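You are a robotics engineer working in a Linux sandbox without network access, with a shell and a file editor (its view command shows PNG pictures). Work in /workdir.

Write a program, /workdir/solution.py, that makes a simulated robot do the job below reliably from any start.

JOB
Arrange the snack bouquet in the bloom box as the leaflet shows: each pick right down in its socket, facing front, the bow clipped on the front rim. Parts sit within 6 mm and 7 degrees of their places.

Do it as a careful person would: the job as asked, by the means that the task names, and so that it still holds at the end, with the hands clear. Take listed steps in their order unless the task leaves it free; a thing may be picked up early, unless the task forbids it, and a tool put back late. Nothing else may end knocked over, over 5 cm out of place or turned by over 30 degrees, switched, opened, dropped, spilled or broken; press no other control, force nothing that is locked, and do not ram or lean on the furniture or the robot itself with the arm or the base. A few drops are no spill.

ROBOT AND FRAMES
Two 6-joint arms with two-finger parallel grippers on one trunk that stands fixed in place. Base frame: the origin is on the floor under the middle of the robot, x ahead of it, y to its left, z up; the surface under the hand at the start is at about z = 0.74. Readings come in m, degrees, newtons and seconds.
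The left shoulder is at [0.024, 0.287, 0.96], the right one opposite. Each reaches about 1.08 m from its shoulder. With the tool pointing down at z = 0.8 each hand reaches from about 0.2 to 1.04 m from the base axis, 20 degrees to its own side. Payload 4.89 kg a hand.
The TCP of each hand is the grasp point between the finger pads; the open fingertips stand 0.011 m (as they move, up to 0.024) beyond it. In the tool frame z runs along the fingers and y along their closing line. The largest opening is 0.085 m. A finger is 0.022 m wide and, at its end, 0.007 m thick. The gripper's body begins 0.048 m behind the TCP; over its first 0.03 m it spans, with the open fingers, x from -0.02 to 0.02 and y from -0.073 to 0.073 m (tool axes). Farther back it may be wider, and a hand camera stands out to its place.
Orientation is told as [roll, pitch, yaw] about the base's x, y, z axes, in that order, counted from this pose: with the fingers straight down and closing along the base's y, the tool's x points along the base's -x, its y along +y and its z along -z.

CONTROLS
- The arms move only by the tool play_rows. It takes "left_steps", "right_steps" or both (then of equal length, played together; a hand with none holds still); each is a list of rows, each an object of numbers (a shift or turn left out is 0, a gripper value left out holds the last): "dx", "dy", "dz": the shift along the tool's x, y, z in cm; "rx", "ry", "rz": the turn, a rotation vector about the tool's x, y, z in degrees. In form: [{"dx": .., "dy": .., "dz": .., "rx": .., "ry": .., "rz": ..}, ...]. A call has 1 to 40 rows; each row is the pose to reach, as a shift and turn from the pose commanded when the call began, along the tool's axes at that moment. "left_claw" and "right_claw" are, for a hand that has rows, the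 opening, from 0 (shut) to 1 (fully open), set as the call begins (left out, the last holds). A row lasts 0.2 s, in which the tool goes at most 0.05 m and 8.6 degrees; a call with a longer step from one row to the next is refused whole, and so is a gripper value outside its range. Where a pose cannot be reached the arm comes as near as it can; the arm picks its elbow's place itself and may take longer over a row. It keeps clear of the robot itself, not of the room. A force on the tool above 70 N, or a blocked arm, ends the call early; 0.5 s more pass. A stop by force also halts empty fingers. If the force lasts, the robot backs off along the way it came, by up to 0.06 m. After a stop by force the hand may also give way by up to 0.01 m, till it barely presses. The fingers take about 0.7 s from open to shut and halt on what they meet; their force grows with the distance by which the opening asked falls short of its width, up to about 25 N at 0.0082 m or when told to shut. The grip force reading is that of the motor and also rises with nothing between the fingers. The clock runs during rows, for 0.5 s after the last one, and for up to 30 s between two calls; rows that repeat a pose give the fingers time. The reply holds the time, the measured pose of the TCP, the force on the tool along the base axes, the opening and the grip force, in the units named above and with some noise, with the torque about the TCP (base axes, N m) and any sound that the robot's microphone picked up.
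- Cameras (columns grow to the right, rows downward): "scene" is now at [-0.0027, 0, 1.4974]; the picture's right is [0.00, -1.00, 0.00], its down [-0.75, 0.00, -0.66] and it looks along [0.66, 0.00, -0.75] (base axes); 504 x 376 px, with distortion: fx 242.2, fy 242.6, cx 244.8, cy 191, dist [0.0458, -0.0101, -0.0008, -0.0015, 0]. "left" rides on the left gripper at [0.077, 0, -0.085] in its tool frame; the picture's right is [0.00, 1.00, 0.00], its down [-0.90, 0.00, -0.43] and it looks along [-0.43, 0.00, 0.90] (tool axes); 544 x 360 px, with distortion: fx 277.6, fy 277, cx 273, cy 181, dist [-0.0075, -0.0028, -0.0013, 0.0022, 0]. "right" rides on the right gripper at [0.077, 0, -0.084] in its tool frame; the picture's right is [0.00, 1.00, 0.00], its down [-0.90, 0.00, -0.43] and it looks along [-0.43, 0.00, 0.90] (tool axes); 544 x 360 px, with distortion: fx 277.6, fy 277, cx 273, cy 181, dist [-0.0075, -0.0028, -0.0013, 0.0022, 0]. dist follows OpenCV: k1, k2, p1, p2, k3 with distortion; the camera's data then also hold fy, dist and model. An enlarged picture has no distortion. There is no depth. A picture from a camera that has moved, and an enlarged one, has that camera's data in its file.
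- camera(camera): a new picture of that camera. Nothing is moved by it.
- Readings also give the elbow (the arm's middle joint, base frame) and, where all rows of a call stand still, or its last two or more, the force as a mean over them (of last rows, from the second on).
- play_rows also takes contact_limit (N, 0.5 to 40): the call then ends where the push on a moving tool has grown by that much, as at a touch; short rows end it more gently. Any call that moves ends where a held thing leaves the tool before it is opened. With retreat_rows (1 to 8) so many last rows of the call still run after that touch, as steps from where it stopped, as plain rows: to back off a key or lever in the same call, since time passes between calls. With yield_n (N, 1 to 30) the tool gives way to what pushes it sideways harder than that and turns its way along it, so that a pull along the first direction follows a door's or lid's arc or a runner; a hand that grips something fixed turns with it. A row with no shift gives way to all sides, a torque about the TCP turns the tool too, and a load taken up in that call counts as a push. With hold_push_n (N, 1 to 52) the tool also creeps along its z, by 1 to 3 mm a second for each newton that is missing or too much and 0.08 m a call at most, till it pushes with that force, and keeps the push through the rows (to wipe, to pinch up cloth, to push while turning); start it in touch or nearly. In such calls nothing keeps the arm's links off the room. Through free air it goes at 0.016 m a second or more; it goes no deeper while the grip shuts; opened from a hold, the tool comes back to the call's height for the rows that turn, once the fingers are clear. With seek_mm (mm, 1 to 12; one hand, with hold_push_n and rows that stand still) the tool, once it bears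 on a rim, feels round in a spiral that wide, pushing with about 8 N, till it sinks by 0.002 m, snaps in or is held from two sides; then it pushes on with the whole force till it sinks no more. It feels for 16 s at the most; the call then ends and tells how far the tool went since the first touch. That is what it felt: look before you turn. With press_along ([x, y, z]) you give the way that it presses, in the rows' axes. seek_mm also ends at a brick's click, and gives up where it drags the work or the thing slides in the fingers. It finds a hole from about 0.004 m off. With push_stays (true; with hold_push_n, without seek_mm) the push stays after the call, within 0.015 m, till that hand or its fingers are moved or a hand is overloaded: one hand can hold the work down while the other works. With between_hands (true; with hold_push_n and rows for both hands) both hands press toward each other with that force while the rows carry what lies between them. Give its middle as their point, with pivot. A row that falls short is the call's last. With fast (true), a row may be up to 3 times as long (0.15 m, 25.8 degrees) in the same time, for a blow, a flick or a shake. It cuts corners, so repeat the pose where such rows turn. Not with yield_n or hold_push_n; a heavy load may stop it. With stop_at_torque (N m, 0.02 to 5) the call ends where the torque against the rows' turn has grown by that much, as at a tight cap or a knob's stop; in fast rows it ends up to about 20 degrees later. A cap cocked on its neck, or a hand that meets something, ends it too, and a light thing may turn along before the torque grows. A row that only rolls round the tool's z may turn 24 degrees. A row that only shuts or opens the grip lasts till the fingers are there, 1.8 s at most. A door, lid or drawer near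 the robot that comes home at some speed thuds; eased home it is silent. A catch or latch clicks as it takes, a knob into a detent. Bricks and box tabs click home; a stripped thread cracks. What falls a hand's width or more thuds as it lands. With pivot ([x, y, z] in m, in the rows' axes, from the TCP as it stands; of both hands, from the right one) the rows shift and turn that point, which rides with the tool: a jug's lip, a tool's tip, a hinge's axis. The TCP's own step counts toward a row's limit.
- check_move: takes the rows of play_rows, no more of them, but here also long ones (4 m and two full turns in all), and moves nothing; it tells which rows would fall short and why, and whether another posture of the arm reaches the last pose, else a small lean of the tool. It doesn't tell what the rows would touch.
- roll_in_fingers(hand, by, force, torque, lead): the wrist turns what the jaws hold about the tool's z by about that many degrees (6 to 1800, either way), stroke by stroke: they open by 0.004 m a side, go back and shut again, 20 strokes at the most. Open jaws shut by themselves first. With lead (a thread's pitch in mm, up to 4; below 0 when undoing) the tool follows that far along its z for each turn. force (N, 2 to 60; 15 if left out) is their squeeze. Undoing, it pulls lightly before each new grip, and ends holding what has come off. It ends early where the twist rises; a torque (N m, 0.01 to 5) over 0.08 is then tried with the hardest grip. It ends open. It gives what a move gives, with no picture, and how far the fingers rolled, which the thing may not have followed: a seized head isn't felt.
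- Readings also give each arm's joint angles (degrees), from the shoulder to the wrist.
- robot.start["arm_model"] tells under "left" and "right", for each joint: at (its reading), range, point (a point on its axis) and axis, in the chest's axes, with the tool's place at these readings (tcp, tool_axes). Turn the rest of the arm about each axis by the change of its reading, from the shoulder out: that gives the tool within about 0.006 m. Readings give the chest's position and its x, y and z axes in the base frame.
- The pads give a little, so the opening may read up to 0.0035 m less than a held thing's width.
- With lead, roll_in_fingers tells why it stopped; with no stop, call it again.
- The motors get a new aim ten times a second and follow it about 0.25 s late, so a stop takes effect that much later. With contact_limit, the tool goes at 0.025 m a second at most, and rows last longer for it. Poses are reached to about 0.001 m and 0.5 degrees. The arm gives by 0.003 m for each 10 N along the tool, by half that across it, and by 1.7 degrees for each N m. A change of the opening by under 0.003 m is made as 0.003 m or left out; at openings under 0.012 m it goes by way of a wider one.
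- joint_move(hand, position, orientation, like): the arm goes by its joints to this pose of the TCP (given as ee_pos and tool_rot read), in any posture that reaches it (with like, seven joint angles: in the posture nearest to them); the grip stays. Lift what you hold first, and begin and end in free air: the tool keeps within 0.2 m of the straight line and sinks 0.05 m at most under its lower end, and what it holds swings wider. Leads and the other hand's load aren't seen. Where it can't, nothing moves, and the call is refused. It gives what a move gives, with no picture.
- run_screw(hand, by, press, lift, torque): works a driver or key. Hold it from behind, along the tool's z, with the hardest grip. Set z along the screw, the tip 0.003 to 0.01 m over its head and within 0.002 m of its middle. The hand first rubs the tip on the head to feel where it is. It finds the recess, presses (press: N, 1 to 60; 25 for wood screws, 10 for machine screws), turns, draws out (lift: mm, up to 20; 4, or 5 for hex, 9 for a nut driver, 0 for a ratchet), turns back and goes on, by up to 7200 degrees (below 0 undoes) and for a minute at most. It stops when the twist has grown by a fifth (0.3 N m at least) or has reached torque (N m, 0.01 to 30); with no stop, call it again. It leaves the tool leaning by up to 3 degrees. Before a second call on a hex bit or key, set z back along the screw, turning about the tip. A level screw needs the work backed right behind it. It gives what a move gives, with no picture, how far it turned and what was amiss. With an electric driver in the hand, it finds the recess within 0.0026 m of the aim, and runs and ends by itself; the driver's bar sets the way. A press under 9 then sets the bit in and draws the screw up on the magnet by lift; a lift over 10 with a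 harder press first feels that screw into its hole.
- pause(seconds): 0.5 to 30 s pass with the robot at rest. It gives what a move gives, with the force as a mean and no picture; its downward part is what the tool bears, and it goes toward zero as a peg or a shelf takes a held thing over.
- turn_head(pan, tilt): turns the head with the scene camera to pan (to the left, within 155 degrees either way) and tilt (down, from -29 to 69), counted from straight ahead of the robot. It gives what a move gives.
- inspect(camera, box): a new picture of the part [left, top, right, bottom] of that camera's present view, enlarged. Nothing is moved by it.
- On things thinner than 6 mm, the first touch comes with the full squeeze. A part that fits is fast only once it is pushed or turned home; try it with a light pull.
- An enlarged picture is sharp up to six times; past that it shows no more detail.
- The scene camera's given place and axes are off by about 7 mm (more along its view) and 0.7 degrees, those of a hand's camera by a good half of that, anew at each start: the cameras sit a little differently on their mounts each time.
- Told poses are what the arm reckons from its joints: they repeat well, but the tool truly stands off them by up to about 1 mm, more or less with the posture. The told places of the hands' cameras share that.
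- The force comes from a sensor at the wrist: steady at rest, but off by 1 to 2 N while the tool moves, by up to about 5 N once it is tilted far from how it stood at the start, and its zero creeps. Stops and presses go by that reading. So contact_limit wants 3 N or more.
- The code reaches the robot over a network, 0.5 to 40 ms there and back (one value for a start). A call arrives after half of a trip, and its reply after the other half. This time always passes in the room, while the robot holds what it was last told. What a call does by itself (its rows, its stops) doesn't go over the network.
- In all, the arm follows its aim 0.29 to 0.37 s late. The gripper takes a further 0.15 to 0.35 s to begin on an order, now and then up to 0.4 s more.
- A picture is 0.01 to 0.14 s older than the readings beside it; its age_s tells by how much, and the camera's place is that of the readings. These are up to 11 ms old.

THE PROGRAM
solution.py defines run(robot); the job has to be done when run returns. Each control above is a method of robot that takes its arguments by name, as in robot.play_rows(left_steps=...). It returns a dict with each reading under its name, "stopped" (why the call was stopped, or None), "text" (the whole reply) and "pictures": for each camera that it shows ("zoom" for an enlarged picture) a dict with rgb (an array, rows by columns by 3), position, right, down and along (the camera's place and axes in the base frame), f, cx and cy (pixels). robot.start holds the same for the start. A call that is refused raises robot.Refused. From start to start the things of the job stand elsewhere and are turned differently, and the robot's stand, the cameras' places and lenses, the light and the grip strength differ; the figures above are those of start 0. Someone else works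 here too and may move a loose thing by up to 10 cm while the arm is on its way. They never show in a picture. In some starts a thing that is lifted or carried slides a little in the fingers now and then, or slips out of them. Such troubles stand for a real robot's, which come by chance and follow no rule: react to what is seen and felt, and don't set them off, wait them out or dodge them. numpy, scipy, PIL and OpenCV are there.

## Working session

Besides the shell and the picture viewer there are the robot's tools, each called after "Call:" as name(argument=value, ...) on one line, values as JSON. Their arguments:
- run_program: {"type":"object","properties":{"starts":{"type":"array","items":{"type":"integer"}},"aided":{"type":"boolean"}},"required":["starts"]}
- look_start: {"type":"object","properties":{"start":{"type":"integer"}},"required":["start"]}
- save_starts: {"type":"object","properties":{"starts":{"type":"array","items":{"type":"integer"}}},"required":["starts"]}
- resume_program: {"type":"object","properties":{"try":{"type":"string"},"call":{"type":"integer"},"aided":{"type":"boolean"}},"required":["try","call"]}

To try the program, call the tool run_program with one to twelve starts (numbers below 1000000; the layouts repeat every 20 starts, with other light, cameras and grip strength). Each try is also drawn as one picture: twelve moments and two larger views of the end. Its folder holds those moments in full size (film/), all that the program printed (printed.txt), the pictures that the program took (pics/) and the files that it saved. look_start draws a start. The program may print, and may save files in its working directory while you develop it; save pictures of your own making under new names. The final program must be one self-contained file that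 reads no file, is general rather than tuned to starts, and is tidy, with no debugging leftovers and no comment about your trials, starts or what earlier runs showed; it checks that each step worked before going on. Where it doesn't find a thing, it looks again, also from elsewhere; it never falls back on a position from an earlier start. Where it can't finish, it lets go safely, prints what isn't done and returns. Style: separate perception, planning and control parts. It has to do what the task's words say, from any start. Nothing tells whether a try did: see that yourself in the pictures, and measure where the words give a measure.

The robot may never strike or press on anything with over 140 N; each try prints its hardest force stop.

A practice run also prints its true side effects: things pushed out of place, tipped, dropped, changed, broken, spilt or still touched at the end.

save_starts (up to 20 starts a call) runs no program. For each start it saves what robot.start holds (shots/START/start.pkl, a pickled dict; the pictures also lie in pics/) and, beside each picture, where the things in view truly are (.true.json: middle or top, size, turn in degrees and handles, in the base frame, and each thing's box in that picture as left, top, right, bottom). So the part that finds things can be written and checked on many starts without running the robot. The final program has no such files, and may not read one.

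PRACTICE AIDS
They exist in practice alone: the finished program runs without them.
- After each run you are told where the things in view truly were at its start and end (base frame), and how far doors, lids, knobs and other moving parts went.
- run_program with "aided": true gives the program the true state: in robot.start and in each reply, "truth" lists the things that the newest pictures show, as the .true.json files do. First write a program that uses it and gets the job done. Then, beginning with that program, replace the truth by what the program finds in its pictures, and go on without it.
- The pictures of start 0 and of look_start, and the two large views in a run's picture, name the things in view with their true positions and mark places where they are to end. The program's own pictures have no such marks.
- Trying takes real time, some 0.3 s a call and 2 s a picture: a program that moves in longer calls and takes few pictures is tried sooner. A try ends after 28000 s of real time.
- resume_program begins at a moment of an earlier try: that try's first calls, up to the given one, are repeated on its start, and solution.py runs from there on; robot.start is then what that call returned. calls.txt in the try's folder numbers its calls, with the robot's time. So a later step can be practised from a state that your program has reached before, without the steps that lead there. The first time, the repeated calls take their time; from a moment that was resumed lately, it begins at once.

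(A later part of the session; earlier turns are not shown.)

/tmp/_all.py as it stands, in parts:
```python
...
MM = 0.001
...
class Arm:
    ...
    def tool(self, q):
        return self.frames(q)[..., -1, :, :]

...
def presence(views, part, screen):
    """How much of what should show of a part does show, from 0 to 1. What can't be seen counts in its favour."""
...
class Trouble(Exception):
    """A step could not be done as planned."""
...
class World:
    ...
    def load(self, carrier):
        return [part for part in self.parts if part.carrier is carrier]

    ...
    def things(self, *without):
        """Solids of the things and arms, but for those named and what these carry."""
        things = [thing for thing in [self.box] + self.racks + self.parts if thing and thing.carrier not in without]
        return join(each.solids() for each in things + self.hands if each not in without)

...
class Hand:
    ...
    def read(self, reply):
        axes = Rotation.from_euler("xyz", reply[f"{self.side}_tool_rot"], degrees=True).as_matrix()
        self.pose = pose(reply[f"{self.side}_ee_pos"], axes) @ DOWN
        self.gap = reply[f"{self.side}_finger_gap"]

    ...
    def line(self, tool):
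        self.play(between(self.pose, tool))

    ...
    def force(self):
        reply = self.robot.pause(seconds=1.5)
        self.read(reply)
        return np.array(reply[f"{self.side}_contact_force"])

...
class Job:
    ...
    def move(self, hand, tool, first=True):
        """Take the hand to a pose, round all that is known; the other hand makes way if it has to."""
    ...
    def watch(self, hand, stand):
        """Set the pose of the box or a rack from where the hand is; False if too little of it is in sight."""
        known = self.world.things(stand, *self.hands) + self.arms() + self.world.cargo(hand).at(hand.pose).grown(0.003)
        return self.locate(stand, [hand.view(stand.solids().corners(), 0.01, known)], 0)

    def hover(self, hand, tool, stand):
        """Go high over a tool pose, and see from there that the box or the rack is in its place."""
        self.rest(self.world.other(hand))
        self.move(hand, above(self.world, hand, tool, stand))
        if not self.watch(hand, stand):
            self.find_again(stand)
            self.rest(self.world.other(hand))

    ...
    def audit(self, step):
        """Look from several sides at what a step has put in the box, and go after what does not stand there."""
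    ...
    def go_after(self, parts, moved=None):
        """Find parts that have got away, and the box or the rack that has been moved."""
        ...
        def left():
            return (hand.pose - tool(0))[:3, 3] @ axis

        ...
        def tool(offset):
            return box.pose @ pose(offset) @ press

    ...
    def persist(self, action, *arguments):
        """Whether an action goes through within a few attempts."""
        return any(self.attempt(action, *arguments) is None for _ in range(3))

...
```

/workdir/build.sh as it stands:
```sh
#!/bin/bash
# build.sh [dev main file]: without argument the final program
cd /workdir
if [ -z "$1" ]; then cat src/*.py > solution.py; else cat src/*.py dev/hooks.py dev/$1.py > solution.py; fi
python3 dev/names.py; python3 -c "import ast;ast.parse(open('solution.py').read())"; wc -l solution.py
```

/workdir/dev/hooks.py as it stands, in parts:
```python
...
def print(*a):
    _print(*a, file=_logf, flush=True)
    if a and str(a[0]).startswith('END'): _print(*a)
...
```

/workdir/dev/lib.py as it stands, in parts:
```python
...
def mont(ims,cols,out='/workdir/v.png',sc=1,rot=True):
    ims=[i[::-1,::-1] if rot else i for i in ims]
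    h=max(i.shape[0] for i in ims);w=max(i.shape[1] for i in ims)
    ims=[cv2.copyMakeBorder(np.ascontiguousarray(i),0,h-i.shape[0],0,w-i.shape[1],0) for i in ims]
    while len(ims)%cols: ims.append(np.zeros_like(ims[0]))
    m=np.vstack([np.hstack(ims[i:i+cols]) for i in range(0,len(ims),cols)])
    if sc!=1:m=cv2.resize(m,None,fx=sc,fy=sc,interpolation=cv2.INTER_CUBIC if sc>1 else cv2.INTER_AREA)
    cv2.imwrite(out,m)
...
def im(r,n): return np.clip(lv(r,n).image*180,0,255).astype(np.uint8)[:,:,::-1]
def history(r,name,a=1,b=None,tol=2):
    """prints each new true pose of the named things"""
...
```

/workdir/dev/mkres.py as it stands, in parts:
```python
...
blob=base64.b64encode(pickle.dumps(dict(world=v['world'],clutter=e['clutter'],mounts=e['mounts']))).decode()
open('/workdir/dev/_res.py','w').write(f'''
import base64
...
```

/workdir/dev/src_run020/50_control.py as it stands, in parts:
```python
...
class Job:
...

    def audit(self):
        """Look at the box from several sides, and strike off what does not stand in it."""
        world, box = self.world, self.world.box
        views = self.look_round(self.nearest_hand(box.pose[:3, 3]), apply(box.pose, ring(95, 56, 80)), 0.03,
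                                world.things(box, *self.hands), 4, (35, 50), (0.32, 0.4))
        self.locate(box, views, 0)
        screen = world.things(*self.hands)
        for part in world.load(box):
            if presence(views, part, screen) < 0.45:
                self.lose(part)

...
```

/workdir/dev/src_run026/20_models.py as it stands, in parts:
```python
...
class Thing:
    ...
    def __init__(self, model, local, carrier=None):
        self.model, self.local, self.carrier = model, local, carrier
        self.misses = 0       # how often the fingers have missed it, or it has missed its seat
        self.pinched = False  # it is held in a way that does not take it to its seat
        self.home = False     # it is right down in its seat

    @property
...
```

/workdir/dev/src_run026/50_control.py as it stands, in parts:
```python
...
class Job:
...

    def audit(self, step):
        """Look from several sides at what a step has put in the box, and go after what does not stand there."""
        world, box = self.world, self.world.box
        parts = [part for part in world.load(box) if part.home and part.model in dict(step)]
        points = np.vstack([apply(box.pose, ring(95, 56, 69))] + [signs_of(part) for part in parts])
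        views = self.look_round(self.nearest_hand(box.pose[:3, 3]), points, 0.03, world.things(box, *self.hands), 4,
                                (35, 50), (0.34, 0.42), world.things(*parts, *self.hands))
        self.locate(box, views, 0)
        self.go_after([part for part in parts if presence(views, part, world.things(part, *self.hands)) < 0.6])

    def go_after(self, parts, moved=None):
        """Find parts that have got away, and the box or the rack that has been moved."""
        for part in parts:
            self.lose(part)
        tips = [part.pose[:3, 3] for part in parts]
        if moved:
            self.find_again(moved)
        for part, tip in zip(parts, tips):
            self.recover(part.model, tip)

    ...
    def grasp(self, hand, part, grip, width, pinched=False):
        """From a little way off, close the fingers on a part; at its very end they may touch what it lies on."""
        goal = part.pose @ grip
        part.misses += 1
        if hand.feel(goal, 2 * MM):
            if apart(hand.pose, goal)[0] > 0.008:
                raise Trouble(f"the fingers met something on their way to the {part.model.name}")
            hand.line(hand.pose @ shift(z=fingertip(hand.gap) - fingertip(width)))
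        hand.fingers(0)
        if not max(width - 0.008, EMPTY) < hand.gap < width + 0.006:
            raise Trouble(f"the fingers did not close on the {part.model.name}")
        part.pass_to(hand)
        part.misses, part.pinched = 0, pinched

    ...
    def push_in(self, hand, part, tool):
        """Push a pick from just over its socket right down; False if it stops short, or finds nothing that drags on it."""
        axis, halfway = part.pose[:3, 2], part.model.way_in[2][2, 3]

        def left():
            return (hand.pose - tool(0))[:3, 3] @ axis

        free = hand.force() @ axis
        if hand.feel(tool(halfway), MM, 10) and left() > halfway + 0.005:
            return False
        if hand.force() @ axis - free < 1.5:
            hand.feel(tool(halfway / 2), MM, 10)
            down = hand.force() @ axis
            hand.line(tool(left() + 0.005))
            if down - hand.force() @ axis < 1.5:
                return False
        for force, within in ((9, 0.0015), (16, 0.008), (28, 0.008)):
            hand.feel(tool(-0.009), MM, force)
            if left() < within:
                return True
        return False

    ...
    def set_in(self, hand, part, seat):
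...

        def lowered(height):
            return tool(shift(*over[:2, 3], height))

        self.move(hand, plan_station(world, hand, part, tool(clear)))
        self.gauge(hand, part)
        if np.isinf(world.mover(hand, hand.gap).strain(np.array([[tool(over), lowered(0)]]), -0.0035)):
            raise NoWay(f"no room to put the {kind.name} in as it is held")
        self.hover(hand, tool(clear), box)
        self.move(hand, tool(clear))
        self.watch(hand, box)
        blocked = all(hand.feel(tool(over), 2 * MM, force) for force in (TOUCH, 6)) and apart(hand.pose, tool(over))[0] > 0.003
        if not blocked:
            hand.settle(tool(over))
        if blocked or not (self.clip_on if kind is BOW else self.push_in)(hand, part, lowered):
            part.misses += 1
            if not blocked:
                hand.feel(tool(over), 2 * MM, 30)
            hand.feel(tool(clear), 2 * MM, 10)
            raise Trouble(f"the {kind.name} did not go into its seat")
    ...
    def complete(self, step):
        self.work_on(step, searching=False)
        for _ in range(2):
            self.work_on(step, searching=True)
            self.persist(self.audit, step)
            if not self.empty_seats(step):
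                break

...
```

```bash
cd /workdir && cat dev/lib.py dev/hooks.py dev/main_stress.py dev/main_try.py dev/tr.sh dev/l.sh; ls; ls tries | tail -30
```

```text
import glob,pickle,time,sys
_src=''.join(open(f).read() for f in sorted(glob.glob('/workdir/src/*.py')))
open('/tmp/_all.py','w').write(_src)
exec(compile(_src,'/tmp/_all.py','exec'))
np.set_printoptions(precision=2,suppress=True,linewidth=170)
def rpy(p,r): return pose(p,Rotation.from_euler('xyz',r,degrees=True).as_matrix())@DOWN
def ld(f,cam=None,known=None):
    p=pickle.load(open(f,'rb'));k=Solids() if known is None else known
    if 'ee' in p:k=k+gripper(p['gap']).grown(.001).at(rpy(p['ee'],p['rot']))
    v=View(p,cam or Camera(),k);v.raw=p;return v
def draw(v,solids,T=np.eye(4),im=None,sc=2,col=(255,255,0),step=1.5*MM):
    if im is None:im=cv2.resize(np.clip(v.image*180,0,255).astype(np.uint8)[:,:,::-1],None,fx=sc,fy=sc,interpolation=cv2.INTER_CUBIC)
    s=solids.at(T);s=Solids(s.poses,s.halves,np.where(s.colours=='','x',s.colours))
    P,_,_=outline(s,edge_points(s,step),Solids(),v.pose[:3,3]);P=P[apply(inv(v.pose),P)[:,2]>.01]
    for u in (v.project(P)+.5)*sc-.5:cv2.circle(im,(int(round(u[0])),int(round(u[1]))),0 if sc<2 else 1,col,-1)
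    return im
def mont(ims,cols,out='/workdir/v.png',sc=1,rot=True):
    ims=[i[::-1,::-1] if rot else i for i in ims]
    h=max(i.shape[0] for i in ims);w=max(i.shape[1] for i in ims)
    ims=[cv2.copyMakeBorder(np.ascontiguousarray(i),0,h-i.shape[0],0,w-i.shape[1],0) for i in ims]
    while len(ims)%cols: ims.append(np.zeros_like(ims[0]))
    m=np.vstack([np.hstack(ims[i:i+cols]) for i in range(0,len(ims),cols)])
    if sc!=1:m=cv2.resize(m,None,fx=sc,fy=sc,interpolation=cv2.INTER_CUBIC if sc>1 else cv2.INTER_AREA)
    cv2.imwrite(out,m)
def yaw(T): return np.degrees(np.arctan2(T[1,0],T[0,0]))
def tbox(truth):
    t=[t for t in truth if t['name']=='bloom box'][0];return shift(*t['centre'][:2],TABLE)@turn('z',t['yaw'])
def track(truth,i):
    if i==0:t=[t for t in truth if t['name']=='greeting pick'][0];return shift(*t['centre'][:2],TABLE)@turn('z',t['yaw'])@shift(-.048,-.03)
    w=[t for t in truth if t['name']=='wafer pick'];return shift(*np.mean([t['centre'][:2] for t in w],0),TABLE)@turn('z',w[0]['yaw'])@shift(0,.039)
_CAMS={}
def lv(run,n,cam=None):
    """view n of a run folder"""
    d=pickle.load(open(f'{rdir(run)}/v{n:03d}.pk','rb'));p=dict(d['pic']);p['rgb']=cv2.imdecode(np.frombuffer(p['png'],np.uint8),1)
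    c=cam or Camera()
    if cam is None: c.mount=d['mount']
    c.casts=list(d['casts'][:-1]);v=View(p,c,Solids(*d['known']),d['slack']);v.raw=d;v.id=n;return v
def rdir(run): return run if '/' in str(run) else sorted(glob.glob(f'/workdir/runs/{run}*'))[0]
def groups(views,pattern,T,blur): return [(n,w,round(float(likeness(views,[(n,w,p)],T[None],blur)[0]),2)) for n,w,p in pattern]
KINDS={k.name:k for k in (PINK_DAISY,WHITE_DAISY,OWL,GREETING,COCONUT,WAFER,MONEY,BOW,BOX,RACKS[0][0],RACKS[1][0])}
class H:
    def __init__(s,side,p=None,gap=.085):
        s.side=side;s.arm=Arm(side);s.gap=gap;s.trail=[];s.home=shift(.4,.62*s.arm.sign,1.12)@DOWN;s.pose=s.home if p is None else p
    solids=Hand.solids
def world_of(w,hands=None,clutter=None):
    W=World([H(k,*(hands[k] if hands else ())) for k in ('left','right')]);by={h.side:h for h in W.hands};by[None]=None
    for n,T,c,*fl in w['things']:
        t=Thing(KINDS[n],T,by[c]);t.home,t.pinched=fl or (c=='bloom box',c in('left','right') and n!='bow' and abs(T[1,0])>.7)
        if t.home: t.local=min((s for st in LEAFLET for k,s in st),key=lambda s:apart(s,T)[0])
        if n=='bloom box':W.box=by[n]=t
        elif 'rack' in n:W.racks.append(t);by[n]=t
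        else:W.parts.append(t)
    W.bare=w['bare'];W.missing=[(KINDS[n],p) for n,p in w['missing']]
    W.clutter=Solids() if clutter is None else Solids(*clutter,['']*len(clutter[1]))
    return W
def endw(run):
    e=pickle.load(open(rdir(run)+'/end.pk','rb'));return world_of(e['world'],None,e['clutter'])
def resid(v,solids,T,im=None,sc=2,reach=3,step=3*MM):
    """draws matched edge points: green <1px, yellow else, red none; returns im, list"""
    if im is None:im=cv2.resize(np.clip(v.image*180,0,255).astype(np.uint8)[:,:,::-1],None,fx=sc,fy=sc,interpolation=cv2.INTER_CUBIC)
    cam=inv(T)@v.pose;P,A,C=outline(solids,edge_points(solids,step),v.known.at(inv(T)),cam[:3,3]);L=apply(inv(cam),P);u=v.pixels(L)
    k=((u>6)&(u<np.array(v.hue.shape[::-1])-7)).all(1);P,A,C,L,u=P[k],A[k],C[k],L[k],u[k]
    if not len(P): return im,(P,C,np.zeros(0))
    n,o=match_edges(v,L,A@cam[:3,:3],C,reach)
    for p,oo in zip((u+.5)*sc-.5,o):cv2.circle(im,(int(round(p[0])),int(round(p[1]))),1,(0,0,255) if np.isnan(oo) else (0,255,0) if abs(oo)<1 else (0,255,255) if oo>0 else (255,100,0),-1)
    return im,(P,C,o*L[:,2]/v.f*1000)
def crop(im,v,P,sc=2,m=10):
    u=v.project(P)*sc;a=np.clip(u.min(0)-m,0,None).astype(int);b=(u.max(0)+m).astype(int);return im[a[1]:b[1],a[0]:b[0]]
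import re
def at_line(run,line,after=False):
    """world at the last view before a log line (or the first after it)"""
    L=open(rdir(run)+'/log.txt').read().split('\n');t=int(re.match(r' *(\d+)',[l for l in L[:line] if re.match(r' *\d+ c',l)][-1])[1])
    fs=sorted(glob.glob(rdir(run)+'/v*.pk'));lo,hi=0,len(fs)-1
    while lo<hi:
        m=(lo+hi+1)//2
        if pickle.load(open(fs[m],'rb'))['t']<=t+.5: lo=m
        else: hi=m-1
    d=pickle.load(open(fs[lo+after],'rb'));e=pickle.load(open(rdir(run)+'/end.pk','rb'));W=world_of(d['world'],d['hands'],e['clutter']);W.truth=d['truth'];W.n=lo+after+1
    return W
def blockers(W,hand,tool,gap,*without,load=Solids(),lim=.003):
    q=hand.arm.joints(tool[None])
    if not hand.arm.allows(q)[0]: return 'reach %s'%q[0].round()
    items=[(t.model.name+('@'+(t.carrier.model.name[:5] if isinstance(t.carrier,Thing) else 'hand') if t.carrier else ''),t.solids()) for t in [W.box]+W.racks+W.parts if t not in without and t.carrier not in without]+[('clutter',W.clutter),('table',TABLETOP),('trunk',TRUNK)]
    r=[(n,Mover(hand.arm,gripper(gap)+load,s).room(q,.02)[0]) for n,s in items if len(s)]
    return ' '.join('%s:%.0f'%(n,x*1000) for n,x in r if x<lim)
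def tru(v,name):
    return [(np.array(t['centre'])*1000).round().tolist()+[t['yaw'],t.get('tilt')] for t in v.raw['truth'] or [] if name in t['name']]
def nviews(r): return len(glob.glob(rdir(r)+'/v*.pk'))
def at_view(r,n):
    v=lv(r,n);e=pickle.load(open(rdir(r)+'/end.pk','rb'));return v,world_of(v.raw['world'],v.raw['hands'],e['clutter'])
def im(r,n): return np.clip(lv(r,n).image*180,0,255).astype(np.uint8)[:,:,::-1]
def history(r,name,a=1,b=None,tol=2):
    """prints each new true pose of the named things"""
    seen=[]
    for n in range(a,(b or nviews(r))+1):
        d=pickle.load(open(f'{rdir(r)}/v{n:03d}.pk','rb'))
        for t in d['truth'] or []:
            x=np.array([*np.array(t['centre'])*1000,t['yaw'],t.get('tilt') or 0]) if name in t['name'] else None
            if x is not None and not any(abs(x-y).max()<=tol for y in seen): seen.append(x);print('v%d t%d %s'%(n,d['t'],t['name'][:8]),x.round().astype(int).tolist())


# ---------------- development hooks (not part of the final program) ----------------
import pickle, time, traceback, zlib
np.set_printoptions(precision=2, suppress=True, linewidth=170)
LOG = {'n': 0, 'truth': None, 'depth': 0, 't': 0, 'views': [], 'moves': []}
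def _yaw(T): return np.degrees(np.arctan2(T[1, 0], T[0, 0]))
_logf = open('log.txt', 'w'); _print = print
def print(*a):
    _print(*a, file=_logf, flush=True)
    if a and str(a[0]).startswith('END'): _print(*a)
def _p(*a): print('%5.0f c%d' % (LOG['t'], LOG.get('calls', 0)), ' ' * LOG['depth'], *a)
class Spy:
    def __init__(s, r): s.r = r; s.start = r.start; LOG['truth'] = r.start.get('truth'); s.calls = 0
    def __getattr__(s, name):
        f = getattr(s.r, name)
        if name == 'Refused': return f
        def g(**k):
            o = f(**k); s.calls += 1; LOG['calls'] = s.calls; LOG['t'] = o.get('time', LOG['t']); LOG['last'] = o
            if o.get('truth'): LOG['truth'] = o['truth']
            if o.get('stopped') and 'as much as was' not in o['stopped']: _p('STOP', o['stopped'][:250])
            for key in o:
                if 'sound' in key or 'heard' in key: _p('SOUND', o[key])
            return o
        return g
_view_init = View.__init__
def _vi(s, picture, camera, known, slack=0.4 * MM):
    _view_init(s, picture, camera, known, slack); LOG['n'] += 1; s.id = LOG['n']
    d = {k: v for k, v in picture.items() if k != 'rgb'}; d['png'] = cv2.imencode('.png', picture['rgb'])[1].tobytes()
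    pickle.dump(dict(pic=d, cam=camera.name, mount=camera.mount, casts=list(camera.casts), known=(known.poses.astype('f4'), known.halves.astype('f4'), known.colours), slack=slack, truth=LOG['truth'], t=LOG['t'],
                     hands={h.side: (h.pose, h.gap) for h in JOB.hands}, world=_world()), open('v%03d.pk' % s.id, 'wb'))
View.__init__ = _vi
def _name(c): return None if c is None else c.side if isinstance(c, Hand) else c.model.name
def _world():
    W = JOB.world
    return dict(things=[(t.model.name, t.local, _name(t.carrier), t.home, t.pinched) for t in [W.box] + W.racks + W.parts if t], bare=W.bare, missing=[(k.name, p) for k, p in W.missing])
def _short(x):
    if isinstance(x, (Thing,)): return x.model.name
    if isinstance(x, Model): return x.name
    if isinstance(x, Hand): return x.side
    if isinstance(x, list) and x and isinstance(x[0], View): return 'v%d-%d' % (x[0].id, x[-1].id)
    if isinstance(x, Fit): return 'Fit(%s %.1f sh %.2f n %d%s)' % (x.pose[:3, 3] * 1000, _yaw(x.pose), x.share, x.visible, ' mount %s' % (untwist(x.mount) * 1000) if abs(untwist(x.mount)).max() > 0 else '')
    if isinstance(x, np.ndarray) and x.shape == (4, 4): return '<%s %.0f>' % ((x[:3, 3] * 1000).round(0), _yaw(x))
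    if isinstance(x, (float, np.floating)): return '%.3f' % x
    if isinstance(x, bool): return str(x)
    if isinstance(x, tuple): return '(' + ' '.join(filter(None, map(_short, x))) + ')'
    return ''
def _wrap(f, nest):
    def g(*a, **k):
        head = f.__name__ + ' ' + ' '.join(filter(None, (_short(x) for x in a if not isinstance(x, (np.ndarray, float, tuple)))))
        if nest: _p(head); LOG['depth'] += 1
        t = time.process_time()
        try: r = f(*a, **k)
        except Exception as e:
            _p('EXC in', f.__name__, type(e).__name__, str(e)[:150])
            if not isinstance(e, Trouble) and not hasattr(e, 'seen'): e.seen = 1; traceback.print_exc(file=_logf)
            raise
        finally: LOG['depth'] -= nest
        if not nest: _p(head, '->', _short(r), '[%.0fs]' % (time.process_time() - t) if time.process_time() - t > 3 else '')
        return r
    g.__name__ = f.__name__
    return g
for _n in 'fit find_stand find_bow find_loose find_standing find_held plan_rescue plan_drag plan_press presence'.split(): globals()[_n] = _wrap(globals()[_n], 0)
for _n in [n for n, f in vars(Job).items() if callable(f) and n not in ('__init__', 'move', 'rest', 'open_to', 'arms', 'nearest_hand', 'look_round', 'overview', 'locate', 'map_clutter', 'watch', 'grasp', 'search_for', 'spot', 'count', 'held', 'empty_seats', 'fetch', 'arrange', 'survey', 'attempt', 'hover', 'let_go', 'work_on', 'withdraw', 'push_in', 'clip_on', 'persist', 'complete', 'go_after', 'regain')]: setattr(Job, _n, _wrap(getattr(Job, _n), 1))
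_job_init = Job.__init__
def _ji(s, robot):
    global JOB
    JOB = s; _job_init(s, robot)
Job.__init__ = _ji
_route = Mover.route
def _r(s, a, b, slope, *more):
    t = time.process_time(); r = _route(s, a, b, slope, *more); t = time.process_time() - t
    if r is None or t > 2 or len(r) > 4: _p('route', None if r is None else len(r), slope, '%.1fs' % t, s.room(np.nan_to_num(s.arm.joints(np.array([a, b]))), .03) * 1000)
    return r
Mover.route = _r
def _dump():
    c = JOB.world.clutter; pickle.dump(dict(world=_world(), clutter=(c.poses, c.halves), mounts={h.side: h.eye.mount for h in JOB.hands}), open('end.pk', 'wb'))
_feel = Hand.feel
def _f(s, tool, step, force=TOUCH):
    r = _feel(s, tool, step, force)
    if r: _p('touch, left', untwist(inv(s.pose) @ tool)[:3] * 1000, 'F', LOG['last'][s.side + '_contact_force'], 'gap', s.gap)
    return r
Hand.feel = _f
_fingers = Hand.fingers
def _fi(s, gap):
    _fingers(s, gap)
    if gap == 0: _p('closed', s.side, s.gap * 1000, LOG['last'][s.side + '_finger_force'], LOG['last'][s.side + '_contact_force'])
Hand.fingers = _fi
_gauge = Job.gauge
def _g(s, hand, part):
    before = part.local; _gauge(s, hand, part); d = untwist(inv(before) @ part.local)
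    _p('gauge moved', d[:3] * 1000, np.degrees(d[3:]), 'gap', hand.gap * 1000)
Job.gauge = _g
_force = Hand.force
def _fo(s):
    r = _force(s); _p('force', r); return r
Hand.force = _fo
_survey = Job.survey
def _s(s): _survey(s); _dump()
Job.survey = _s
_run = run
# practice only: let held parts fall at random moments, to exercise the recovery
INJ = dict(p=0.0, left=None, rng=None, kinds=None, n=0)
_grasp = Job.grasp
def _gr(s, hand, part, grip, width, pinched=False):
    _grasp(s, hand, part, grip, width, pinched); r = INJ['rng']; INJ['left'] = None
    fresh = not pinched and not getattr(s, 'passing', 0)
    if r.random() < (INJ['kinds'] or {}).get(part.model.name, INJ['p']) * (1 if fresh else 0.2) and INJ['n'] > 0:
        INJ['left'] = r.choice([r.uniform(0.01, 0.25), r.uniform(0.1, 0.8)])
Job.grasp = _gr
_swing = Hand.swing
def _sw(s, q, pace):
    if INJ['left'] is not None and JOB.world.load(s):
        a = s.arm.joints(s.pose); d = np.linalg.norm(np.diff(s.arm.tool(np.linspace(a, q, 20))[:, :3, 3], axis=0), axis=1).sum()
        if d > INJ['left']:
            _swing(s, a + (q - a) * INJ['left'] / d, pace); INJ['left'] = None; INJ['n'] -= 1; part = JOB.world.load(s)[0]
            INJ['kinds'] = {k: v for k, v in (INJ['kinds'] or {}).items() if k != part.model.name}
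            _p('DROP', part.model.name, _short(part.pose)); s.fingers(s.gap + 0.012); raise Trouble('injected drop')
        INJ['left'] -= d
    _swing(s, q, pace)
Hand.swing = _sw
def seed(robot): INJ['rng'] = np.random.default_rng(zlib.crc32(robot.start['pictures']['scene']['rgb'].tobytes()))
_attempt = Job.attempt
def _at(s, *a):
    if LOG['t'] > 3800: raise RuntimeError('time cap')
    return _attempt(s, *a)
Job.attempt = _at
def run(robot):
    t0 = time.process_time(); seed(robot); INJ.update(n=3, p=0.08, kinds={'bow': 0.6})
    try: _run(Spy(robot))
    except Exception: traceback.print_exc(file=_logf); _print('CRASH')
    _dump()
    print('END', [k.name for st in LEAFLET for k, _ in JOB.empty_seats(st)], 'cpu %.0f' % (time.process_time() - t0))
def run(robot):
    t0 = time.process_time()
    try: _run(Spy(robot))
    except Exception: traceback.print_exc(file=_logf); _print('CRASH')
    _dump()
    print('END', [k.name for st in LEAFLET for k, _ in JOB.empty_seats(st)], 'cpu %.0f' % (time.process_time() - t0))
#!/bin/bash
for d in /workdir/runs/$1*; do echo "== $(basename $d)"; grep -n 'Trouble:\|DROP\|nowhere\|Error' $d/log.txt | grep -v 'injected\|EXC' | sed 's/Trouble: //; s/  */ /g' | cut -c1-${2:-90} | awk -F: '{k=$2; if(k==p){n++} else {if(n)printf " x%d",n+1; printf "\n%s",$0; n=0}; p=k} END{if(n)printf " x%d",n+1; print ""}' | grep .; done
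#!/bin/bash
# l.sh RUN from to
sed -n "$2,$3p" /workdir/runs/$1/log.txt | grep -v 'route [0-9]\|EXC in\| fill \|pick_up \| study \|recover \| gauge [lr]' | awk '/ fit v/{f=$0;next} {if(f&&!/find_held/)print f;f="";print}' | sed 's/  */ /g; s/ c[0-9]* / /' | cut -c1-${4:-120}
build.sh
dev
m0.png
m1.png
pics
runs
shots
solution.py
src
start0
tab.py
v.png
v2.pngls: cannot access 'tries': No such file or directory
```

```bash
cd /workdir && ls dev dev/*/ | head -100; cat src/10_geometry.py | sed -n 1,171p | grep -n "^def \|^class \|    def " ; ls runs | tail -30; du -sh runs; df -h /workdir | tail -1
```

```text
dev:
_res.py
ba.npy
ba.py
base.py
chroma.py
cls.py
collect.py
ed.py
exp_bow.py
exp_probe.py
fitbox.py
gauges.pk
gauges.py
geo.py
geofit.py
hooks.py
inject.py
kin.py
l.sh
lib.py
main_bow.py
main_loose.py
main_stress.py
main_survey.py
main_try.py
mkres.py
names.py
rectp.py
sl.sh
src_run020
src_run025
src_run026
static.py
t_bow.py
t_bowres.py
t_carry.py
t_drops.py
t_feas.py
t_held.py
t_loose.py
t_moved.py
t_plan.py
t_pres.py
t_press.py
t_scene.py
t_study.py
tr.sh
v.py
v_held.py

dev/src_run020/:
10_geometry.py
20_models.py
30_perception.py
40_planning.py
50_control.py

dev/src_run025/:
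10_geometry.py
20_models.py
30_perception.py
40_planning.py
50_control.py

dev/src_run026/:
10_geometry.py
20_models.py
30_perception.py
40_planning.py
50_control.py
25:def pose(position=(0, 0, 0), axes=np.eye(3)):
31:def shift(x=0.0, y=0.0, z=0.0):
35:def twist(v):
44:def turn(axis, angle):
49:def untwist(T):
53:def inv(T):
57:def apply(T, points):
62:def unit(v):
66:def apart(A, B):
72:def between(A, B, step=0.01, angle=3.0, most=39):
79:class Solids:
82:    def __init__(self, poses=(), halves=(), colours=()):
87:    def __len__(self):
90:    def __add__(self, other):
94:    def __getitem__(self, index):
97:    def at(self, T):
100:    def only(self, *colours):
103:    def grown(self, by):
106:    def blank(self):
109:    def corners(self):
112:    def distance(self, points):
120:    def hits(self, origin, ends):
130:    def hide(self, origin, points):
134:def join(parts):
138:def block(x, y, z, colour=""):
144:def disc(radius, y, z, colour):
150:def gaps(poses, halves, fixed, limit):
024_start11
024_start2
024_start20
024_start3
024_start34
024_start36
024_start5
024_start7
024_start8
024_start9
025_start10
025_start12
025_start13
025_start17
025_start18
025_start19
025_start2
025_start4
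025_start6
025_start7
026_start24
026_start28
026_start33
026_start40
026_start43
026_start47
026_start49
026_start51
026_start54
026_start56
4.2G	runs
/dev/vda        252G  5.7G   76G   7% /
```

```bash
cd /workdir && sed -n 1,30p src/10_geometry.py; for f in dev/main_*.py; do echo "== $f"; head -c 1500 $f; done | head -150
```

```text
"""Arrange the snack bouquet in the bloom box, in the order that the leaflet gives.

The file has five parts: geometry, models, perception, planning and control.
Lengths are in metres, angles in degrees and poses are 4 x 4 matrices, unless said otherwise.
"""
import contextlib
import copy
import itertools
from dataclasses import dataclass

import cv2
import numpy as np
from scipy.sparse.csgraph import dijkstra
from scipy.spatial.transform import Rotation

MM = 0.001

# ======================================================================================
# Geometry
# ======================================================================================

CORNERS = np.array(list(itertools.product((-1, 1), repeat=3)), float)


def pose(position=(0, 0, 0), axes=np.eye(3)):
    T = np.eye(4)
    T[:3, :3], T[:3, 3] = axes, position
    return T


== dev/main_bow.py
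# practice only: let held parts fall at random moments, to exercise the recovery
INJ = dict(p=0.0, left=None, rng=None, kinds=None, n=0)
_grasp = Job.grasp
def _gr(s, hand, part, grip, width, pinched=False):
    _grasp(s, hand, part, grip, width, pinched); r = INJ['rng']; INJ['left'] = None
    fresh = not pinched and not getattr(s, 'passing', 0)
    if r.random() < (INJ['kinds'] or {}).get(part.model.name, INJ['p']) * (1 if fresh else 0.2) and INJ['n'] > 0:
        INJ['left'] = r.choice([r.uniform(0.01, 0.25), r.uniform(0.1, 0.8)])
Job.grasp = _gr
_swing = Hand.swing
def _sw(s, q, pace):
    if INJ['left'] is not None and JOB.world.load(s):
        a = s.arm.joints(s.pose); d = np.linalg.norm(np.diff(s.arm.tool(np.linspace(a, q, 20))[:, :3, 3], axis=0), axis=1).sum()
        if d > INJ['left']:
            _swing(s, a + (q - a) * INJ['left'] / d, pace); INJ['left'] = None; INJ['n'] -= 1; part = JOB.world.load(s)[0]
            INJ['kinds'] = {k: v for k, v in (INJ['kinds'] or {}).items() if k != part.model.name}
            _p('DROP', part.model.name, _short(part.pose)); s.fingers(s.gap + 0.012); raise Trouble('injected drop')
        INJ['left'] -= d
    _swing(s, q, pace)
Hand.swing = _sw
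def seed(robot): INJ['rng'] = np.random.default_rng(zlib.crc32(robot.start['pictures']['scene']['rgb'].tobytes()))
def run(robot):
    seed(robot); job = Job(Spy(robot)); t0 = time.process_time(); W = job.world
    try:
        job.survey(); drop = INJ['rng'].random() < 0.7; INJ.update(n== dev/main_loose.py
def run(robot):
    job = Job(Spy(robot)); t0 = time.process_time(); W = job.world
    try:
        job.survey(); _dump()
        racked = W.racked; W.racked = lambda kind: racked(kind) if kind is BOW else []
        for kind in [p.model for p in W.load(None)] + [k for k, _ in W.missing] + [BOW]:
            job.place(*[e for e in job.empty_seats(LEAFLET) if e[0] is kind][0]); _dump()
        for h in job.hands: job.rest(h)
        job.audit()
    except Exception: traceback.print_exc(file=_logf)
    _dump()
    print('END', [p.model.name for p in W.load(W.box)], 'cpu', time.process_time() - t0)
== dev/main_stress.py
# practice only: let held parts fall at random moments, to exercise the recovery
INJ = dict(p=0.0, left=None, rng=None, kinds=None, n=0)
_grasp = Job.grasp
def _gr(s, hand, part, grip, width, pinched=False):
    _grasp(s, hand, part, grip, width, pinched); r = INJ['rng']; INJ['left'] = None
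    fresh = not pinched and not getattr(s, 'passing', 0)
    if r.random() < (INJ['kinds'] or {}).get(part.model.name, INJ['p']) * (1 if fresh else 0.2) and INJ['n'] > 0:
        INJ['left'] = r.choice([r.uniform(0.01, 0.25), r.uniform(0.1, 0.8)])
Job.grasp = _gr
_swing = Hand.swing
def _sw(s, q, pace):
    if INJ['left'] is not None and JOB.world.load(s):
        a = s.arm.joints(s.pose); d = np.linalg.norm(np.diff(s.arm.tool(np.linspace(a, q, 20))[:, :3, 3], axis=0), axis=1).sum()
        if d > INJ['left']:
            _swing(s, a + (q - a) * INJ['left'] / d, pace); INJ['left'] = None; INJ['n'] -= 1; part = JOB.world.load(s)[0]
            INJ['kinds'] = {k: v for k, v in (INJ['kinds'] or {}).items() if k != part.model.name}
            _p('DROP', part.model.name, _short(part.pose)); s.fingers(s.gap + 0.012); raise Trouble('injected drop')
        INJ['left'] -= d
    _swing(s, q, pace)
Hand.swing = _sw
def seed(robot): INJ['rng'] = np.random.default_rng(zlib.crc32(robot.start['pictures']['scene']['rgb'].tobytes()))
_attempt = Job.attempt
def _at(s, *a):
    if LOG['t'] > 3800: raise RuntimeError('time cap')
    return _attempt(s, *a)
Job.attempt = _at
def run(robot):
    t0 = time.proc== dev/main_survey.py
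def run(robot):
    job = Job(Spy(robot))
    try: job.survey()
    except Exception: pass
    _dump()
    T = LOG['truth0'] = robot.start.get('truth'); pickle.dump(T, open('truth.pk', 'wb'))
    print('end', LOG['t'], len(job.world.clutter), [(p.model.name, (p.pose @ (0, 0, .045, 1))[:3].round(3).tolist()) for p in job.world.parts if p.carrier is None], job.world.missing)
== dev/main_try.py
def run(robot):
    t0 = time.process_time()
    try: _run(Spy(robot))
    except Exception: traceback.print_exc(file=_logf); _print('CRASH')
    _dump()
    print('END', [k.name for st in LEAFLET for k, _ in JOB.empty_seats(st)], 'cpu %.0f' % (time.process_time() - t0))
```

```bash
cd /workdir && cat dev/mkres.py; cat > /tmp/e.py <<'EOF'
import sys;sys.path.insert(0,'/workdir/dev');from ed import *
sub(C,"< hand.gap < width + 0.006:","< hand.gap < width + 0.009:")
sub(C,"""            down = hand.force() @ axis
            hand.line(tool(left() + 0.005))
            if down - hand.force() @ axis < 1.5:
                return False
""","""            push = hand.force() @ axis - free
            hand.line(tool(left() + 0.005))
            pull = free - hand.force() @ axis
            if push + pull < 1.5 or pull < 0.2 * push:
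                return False
""")
sub(C,"""        self.hover(hand, tool(clear), box)
        self.move(hand, tool(clear))
        self.watch(hand, box)
""","""        gauged = hand.gap
        self.hover(hand, tool(clear), box)
        self.move(hand, tool(clear))
        self.watch(hand, box)
        if abs(hand.gap - gauged) > MM:
            raise Trouble(f"the {kind.name} has slid in the fingers")
""")
sub(C,"""        parts = [part for part in world.load(box) if part.home and part.model in dict(step)]
""","""        parts = [part for part in world.load(box) if part.home and not part.checked]
        if not parts:
            return
""")
sub(C,"""    def audit(self, step):
        \"\"\"Look from several sides at what a step has put in the box""","""    def audit(self):
        \"\"\"Look from several sides at what has newly been put in the box""")
sub(C,"""        self.go_after([part for part in parts if presence(views, part, world.things(part, *self.hands)) < 0.6])
""","""        for part in parts:
            part.checked = presence(views, part, world.things(part, *self.hands)) > 0.5
        self.go_after([part for part in parts if not part.checked])
""")
sub(C,"self.persist(self.audit, step)","self.persist(self.audit)")
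sub(M,"""        self.home = False     # it is right down in its seat
""","""        self.home = False     # it has been pushed right down in its seat
        self.checked = False  # and has been seen there afterwards
""")
EOF
python3 /tmp/e.py; grep -h "gauge moved" runs/02[56]*/log.txt | awk '{print $NF}' | sort -n | awk '{printf "%d ",$1}' | tr ' ' '\n' | uniq -c | tr '\n' ';'; dev/l.sh 026_start51 1 100000 | grep -n -i "bow" | head -40
```

```text
"""mkres.py RUN VIEW main : builds solution.py with the world of that view embedded; main has go(job)"""
import sys,pickle,base64,glob,subprocess
run,view,main=sys.argv[1:4]
d=sorted(glob.glob(f'/workdir/runs/{run}*'))[0]
v=pickle.load(open(f'{d}/v{int(view):03d}.pk','rb'));e=pickle.load(open(d+'/end.pk','rb'))
blob=base64.b64encode(pickle.dumps(dict(world=v['world'],clutter=e['clutter'],mounts=e['mounts']))).decode()
open('/workdir/dev/_res.py','w').write(f'''
import base64
_S = pickle.loads(base64.b64decode("{blob}"))
KINDS = {{k.name: k for k in (PINK_DAISY, WHITE_DAISY, OWL, GREETING, COCONUT, WAFER, MONEY, BOW, BOX, RACKS[0][0], RACKS[1][0])}}
def run(robot):
    spy = Spy(robot); spy.start = dict(robot.pause(seconds=0.5)); spy.start['pictures'] = {{}}
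    for n in ('scene', 'left', 'right'): spy.start['pictures'][n] = list(robot.camera(camera=n)['pictures'].values())[0]
    job = Job(spy); W = job.world; by = {{h.side: h for h in W.hands}}; by[None] = None
    for n, T, c, *fl in _S['world']['things']:
        fl = fl or (c == 'bloom box', False)
        if fl[0]: T = min((s for st in LEAFLET for k, s in st), key=lambda s: apart(s, T)[0])
        t = Thing(KINDS[n], T, by[c]); t.home, t.pinched = fl
        if n == 'bloom box': W.box = by[n] = t
        elif 'rack' in n: W.racks.append(t); by[n] = t
        else: W.parts.append(t)
    W.bare = _S['world']['bare']; W.missing = [(KINDS[n], p) for n, p in _S['world']['missing']]
    W.clutter = Solids(*_S['clutter'], [''] * len(_S['clutter'][1]))
    for h in W.hands: h.eye.mount = _S['mounts'][h.side]; h.held_gap = h.gap
    try: go(job)
    except Exception: traceback.print_exc(file=_logf)
    _dump(); print('END')
'''+open(f'/workdir/dev/{main}.py').read())
subprocess.run(['/workdir/build.sh','_res'])
    107 1;      3 2;     27 3;     46 4;     70 7;     37 8;     47 10;     11 11;     13 13;     25 14;      8 37;      1 38;      2 53;      1 55;     24 56;      2 57;      1 62;      1 64;297: 2094 take right bow
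300: 2117 set_in right bow
301: 2135 find_held v200-202 bow -> <[ 434. -136. 846.] -31> 
308: 2164 lose bow
309: 2164 hunt bow
310: 2188 find_bow v205-207 -> (<[570. -97. 794.] -55> 0.134) 
311: 2205 find_bow v208-210 -> (<[ 577. -112. 828.] 154> 0.027) 
312: 2226 find_bow v211-213 -> (<[ 574. -107. 787.] 143> 0.215) 
313: 2244 find_bow v214-216 -> (<[ 571. -106. 798.] 128> 0.219) 
314: 2265 find_bow v217-219 -> (<[561. -97. 788.] 144> 0.275) 
315: 2289 find_bow v220-222 -> (<[ 570. -115. 818.] 161> 0.203) 
316: 2305 find_bow v223-225 -> (<[ 576. -107. 797.] 147> 0.271) 
317: 2305 lose bow
318:Trouble: the bow is not where it lay.
319: 2305 hunt bow
320: 2326 find_bow v226-228 -> (<[575. -99. 777.] -22> 0.152) 
321: 2345 find_bow v229-231 -> (<[ 572. -105. 799.] 139> 0.248) 
322: 2364 find_bow v232-234 -> (<[575. -96. 776.] 160> 0.186) 
323: 2387 find_bow v235-237 -> (<[ 570. -101. 801.] 146> 0.228) 
324: 2404 find_bow v238-240 -> (<[ 565. -103. 837.] 148> 0.030) 
325: 2425 find_bow v241-243 -> (<[ 574. -107. 787.] 143> 0.223) 
326: 2442 find_bow v244-246 -> (<[ 559. -106. 814.] -65> 0.193) 
327: 2460 find_bow v247-249 -> (<[583. -88. 793.] -68> 0.179) 
328: 2483 find_bow v250-252 -> (<[ 566. -107. 812.] 121> 0.250) 
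329: 2505 find_bow v253-255 -> (<[588. -96. 747.] 119> 0.106) 
330: 2526 find_bow v256-258 -> (<[ 868. -132. 798.] -6> 0.136) 
331: 2547 find_bow v259-261 -> (<[ 859. -138. 807.] 35> 0.085) 
332: 2570 find_bow v262-264 -> (<[281. -31. 878.] 0> 0.001) 
333: 2590 find_bow v265-267 -> (<[503. 118. 813.] -57> 0.001) 
334: 2613 find_bow v268-270 -> (<[ 742. -548. 786.] 57> 0.115) 
335: 2632 find_bow v271-273 -> (<[703. 367. 877.] -37> 0.001) 
336: 2650 find_bow v274-276 -> (<[ 730. -565. 803.] 118> 0.082) 
337: 2670 find_bow v277-279 -> (<[634. 34. 859.] 112> 0.001) 
338: 2688 find_bow v280-282 -> (<[ 521. -535. 805.] 161> 0.012) 
339: 2708 find_bow v283-285 -> (<[252. 363. 865.] -10> 0.001) 
340: 2722 find_bow v286-288 -> (<[536. 553. 822.] -162> 0.001) 
341: 2738 find_bow v289-291 -> (<[586. 462. 859.] 111> 0.001) 
342: 2754 find_bow v292-294 -> (<[337. 550. 827.] -163> 0.001) 
343:the bow is nowhere to be seen
355: 2815 hunt bow
```

```bash
cd /workdir && cat > /tmp/a.py <<'EOF'
exec(open('/workdir/dev/lib.py').read())
ims=[im('026_start51',n) for n in (199,205,206,207,211,212)]+[im('026_start28',n) for n in (163,164,165)]
print([i.shape for i in ims])
mont(ims,3,sc=0.8)
history('026_start51','bow');history('026_start28','bow')
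EOF
python3 /tmp/a.py; dev/l.sh 026_start51 1 100000 | sed -n 297,310p; dev/l.sh 026_start28 1 100000 | grep -n -A16 "take .* bow" | head -60
```

```text
[(358, 544, 3), (358, 544, 3), (358, 544, 3), (358, 544, 3), (358, 544, 3), (358, 544, 3), (358, 544, 3), (358, 544, 3), (358, 544, 3)]
v1 t8 clip-on  [527, -376, 786, -64, 1]
v76 t652 clip-on  [515, -369, 786, -62, 2]
v200 t2130 clip-on  [437, -145, 832, -31, 32]
v203 t2147 clip-on  [552, -127, 1070, -38, 3]
v204 t2152 clip-on  [553, -126, 813, -38, 2]
v205 t2178 clip-on  [574, -106, 807, -44, 29]
v334 t3011 clip-on  [567, -96, 805, -45, 24]
v393 t3365 clip-on  [569, -94, 805, -43, 20]
v1 t9 clip-on  [537, -254, 786, -76, 1]
v62 t563 clip-on  [540, -254, 786, -76, 2]
v158 t1741 clip-on  [435, -72, 827, -60, 2]
v161 t1762 clip-on  [500, 42, 1051, -122, 1]
v162 t1765 clip-on  [539, 44, 814, -122, 1]
v163 t1806 clip-on  [559, 30, 808, -122, 2]
v187 t1962 clip-on  [432, -101, 827, -117, 6]
v190 t1985 clip-on  [458, 41, 1058, -123, 1]
v191 t1998 clip-on  [472, -230, 750, 177, 100]
v222 t2277 clip-on  [434, 32, 827, -63, 4]
v225 t2291 clip-on  [538, 41, 1050, -123, 1]
v227 t2343 clip-on  [431, 105, 898, -89, 8]
v230 t2356 clip-on  [538, 42, 1050, -118, 2]
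v231 t2361 clip-on  [539, 42, 815, -117, 1]
v233 t2449 clip-on  [558, 32, 794, -122, 0]
 2094 take right bow
 2102 fit v199-199 -> Fit([ 628.08 -376.91 740. ] -62.1 sh 0.84 n 166) 
 2113 closed right 54.0 23.8 [-0.4, -2.0, -0.1]
 2117 set_in right bow
 2135 find_held v200-202 bow -> <[ 434. -136. 846.] -31> 
 2135 gauge moved [-7.53 0.39 5.97] [ -0.81 -29.47 -0.51] gap 53.6
 2152 fit v204-204 -> Fit([602.58 -63.44 740. ] -37.8 sh 0.90 n 101) 
 2159 force [-3.5 -5.2 1.1]
 2163 STOP stopped in row 15 (right hand): the held thing left the tool; the commanded pose is now the measured one
Trouble: stopped in row 15 (right hand): the held thing left the tool; the commanded pose is now the measured one.
 2164 closed right 0.0 17.2 [-0.9, -2.4, 0.8]
 2164 lose bow
 2164 hunt bow
 2188 find_bow v205-207 -> (<[570. -97. 794.] -55> 0.134) 
224: 1703 take right bow
225- 1715 fit v157-157 -> Fit([ 643.8 -277.58 740. ] -76.4 sh 0.86 n 214) 
226- 1726 closed right 56.800000000000004 29.7 [-0.5, 1.6, 3.5]
227- 1729 set_in right bow
228- 1747 find_held v158-160 bow -> <[441. -69. 841.] -60> 
229- 1747 gauge moved [0.15 1.18 0.88] [ 1.47 2.7 -0.07] gap 56.800000000000004
230- 1765 fit v162-162 -> Fit([607.38 -2.74 740. ] -123.0 sh 1.00 n 40) 
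231- 1772 force [-0.7 1.3 0.7]
232- 1779 force [-6.8 -3.3 19.4]
233- 1782 force [-4.8 -0.1 8.3]
234- 1785 force [-3.7 1.2 1.8]
235- 1788 force [-3.7 1.7 -0.5]
236- 1791 force [-3.2 1.4 -3.5]
237- 1795 STOP stopped in row 20 (right hand): the held thing left the tool; the commanded pose is now the measured one
238-Trouble: stopped in row 20 (right hand): the held thing left the tool; the commanded pose is now the measured one.
239- 1797 closed right 0.0 19.9 [-1.3, 1.6, 1.1]
240- 1797 lose bow
--
260: 1924 take left bow
261- 1944 closed left 56.0 29.9 [-2.5, 5.1, 2.4]
262- 1947 set_in left bow
263- 1976 find_held v187-189 bow -> <[ 441. -103. 840.] -117> 
264- 1976 gauge moved [-2.99 -0.41 0.42] [-4.52 -2.92 2.65] gap 55.5
265- 1985 fit v190-190 -> Fit([608.14 -2.2 740. ] -122.2 sh 0.98 n 131) 
266- 1987 DROP bow <[ 479. 35. 1034.] -123>
267- 1989 SOUND thud
268-Trouble: injected drop.
269- 1992 closed left 0.0 23.9 [-1.8, 1.9, 0.1]
270- 1992 lose bow
271- 1992 hunt bow
272- 2008 find_bow v191-193 -> (<[ 505. -143. 837.] 104> 0.094) 
273- 2028 find_bow v194-196 -> (<[ 490. -184. 792.] 10> 0.072) 
274- 2049 find_bow v197-199 -> (<[ 462. -174. 834.] 34> 0.074) 
275- 2067 find_bow v200-202 -> (<[ 473. -179. 808.] 135> 0.130) 
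276- 2084 find_bow v203-205 -> (<[676. 94. 853.] 157> 0.000) 
```

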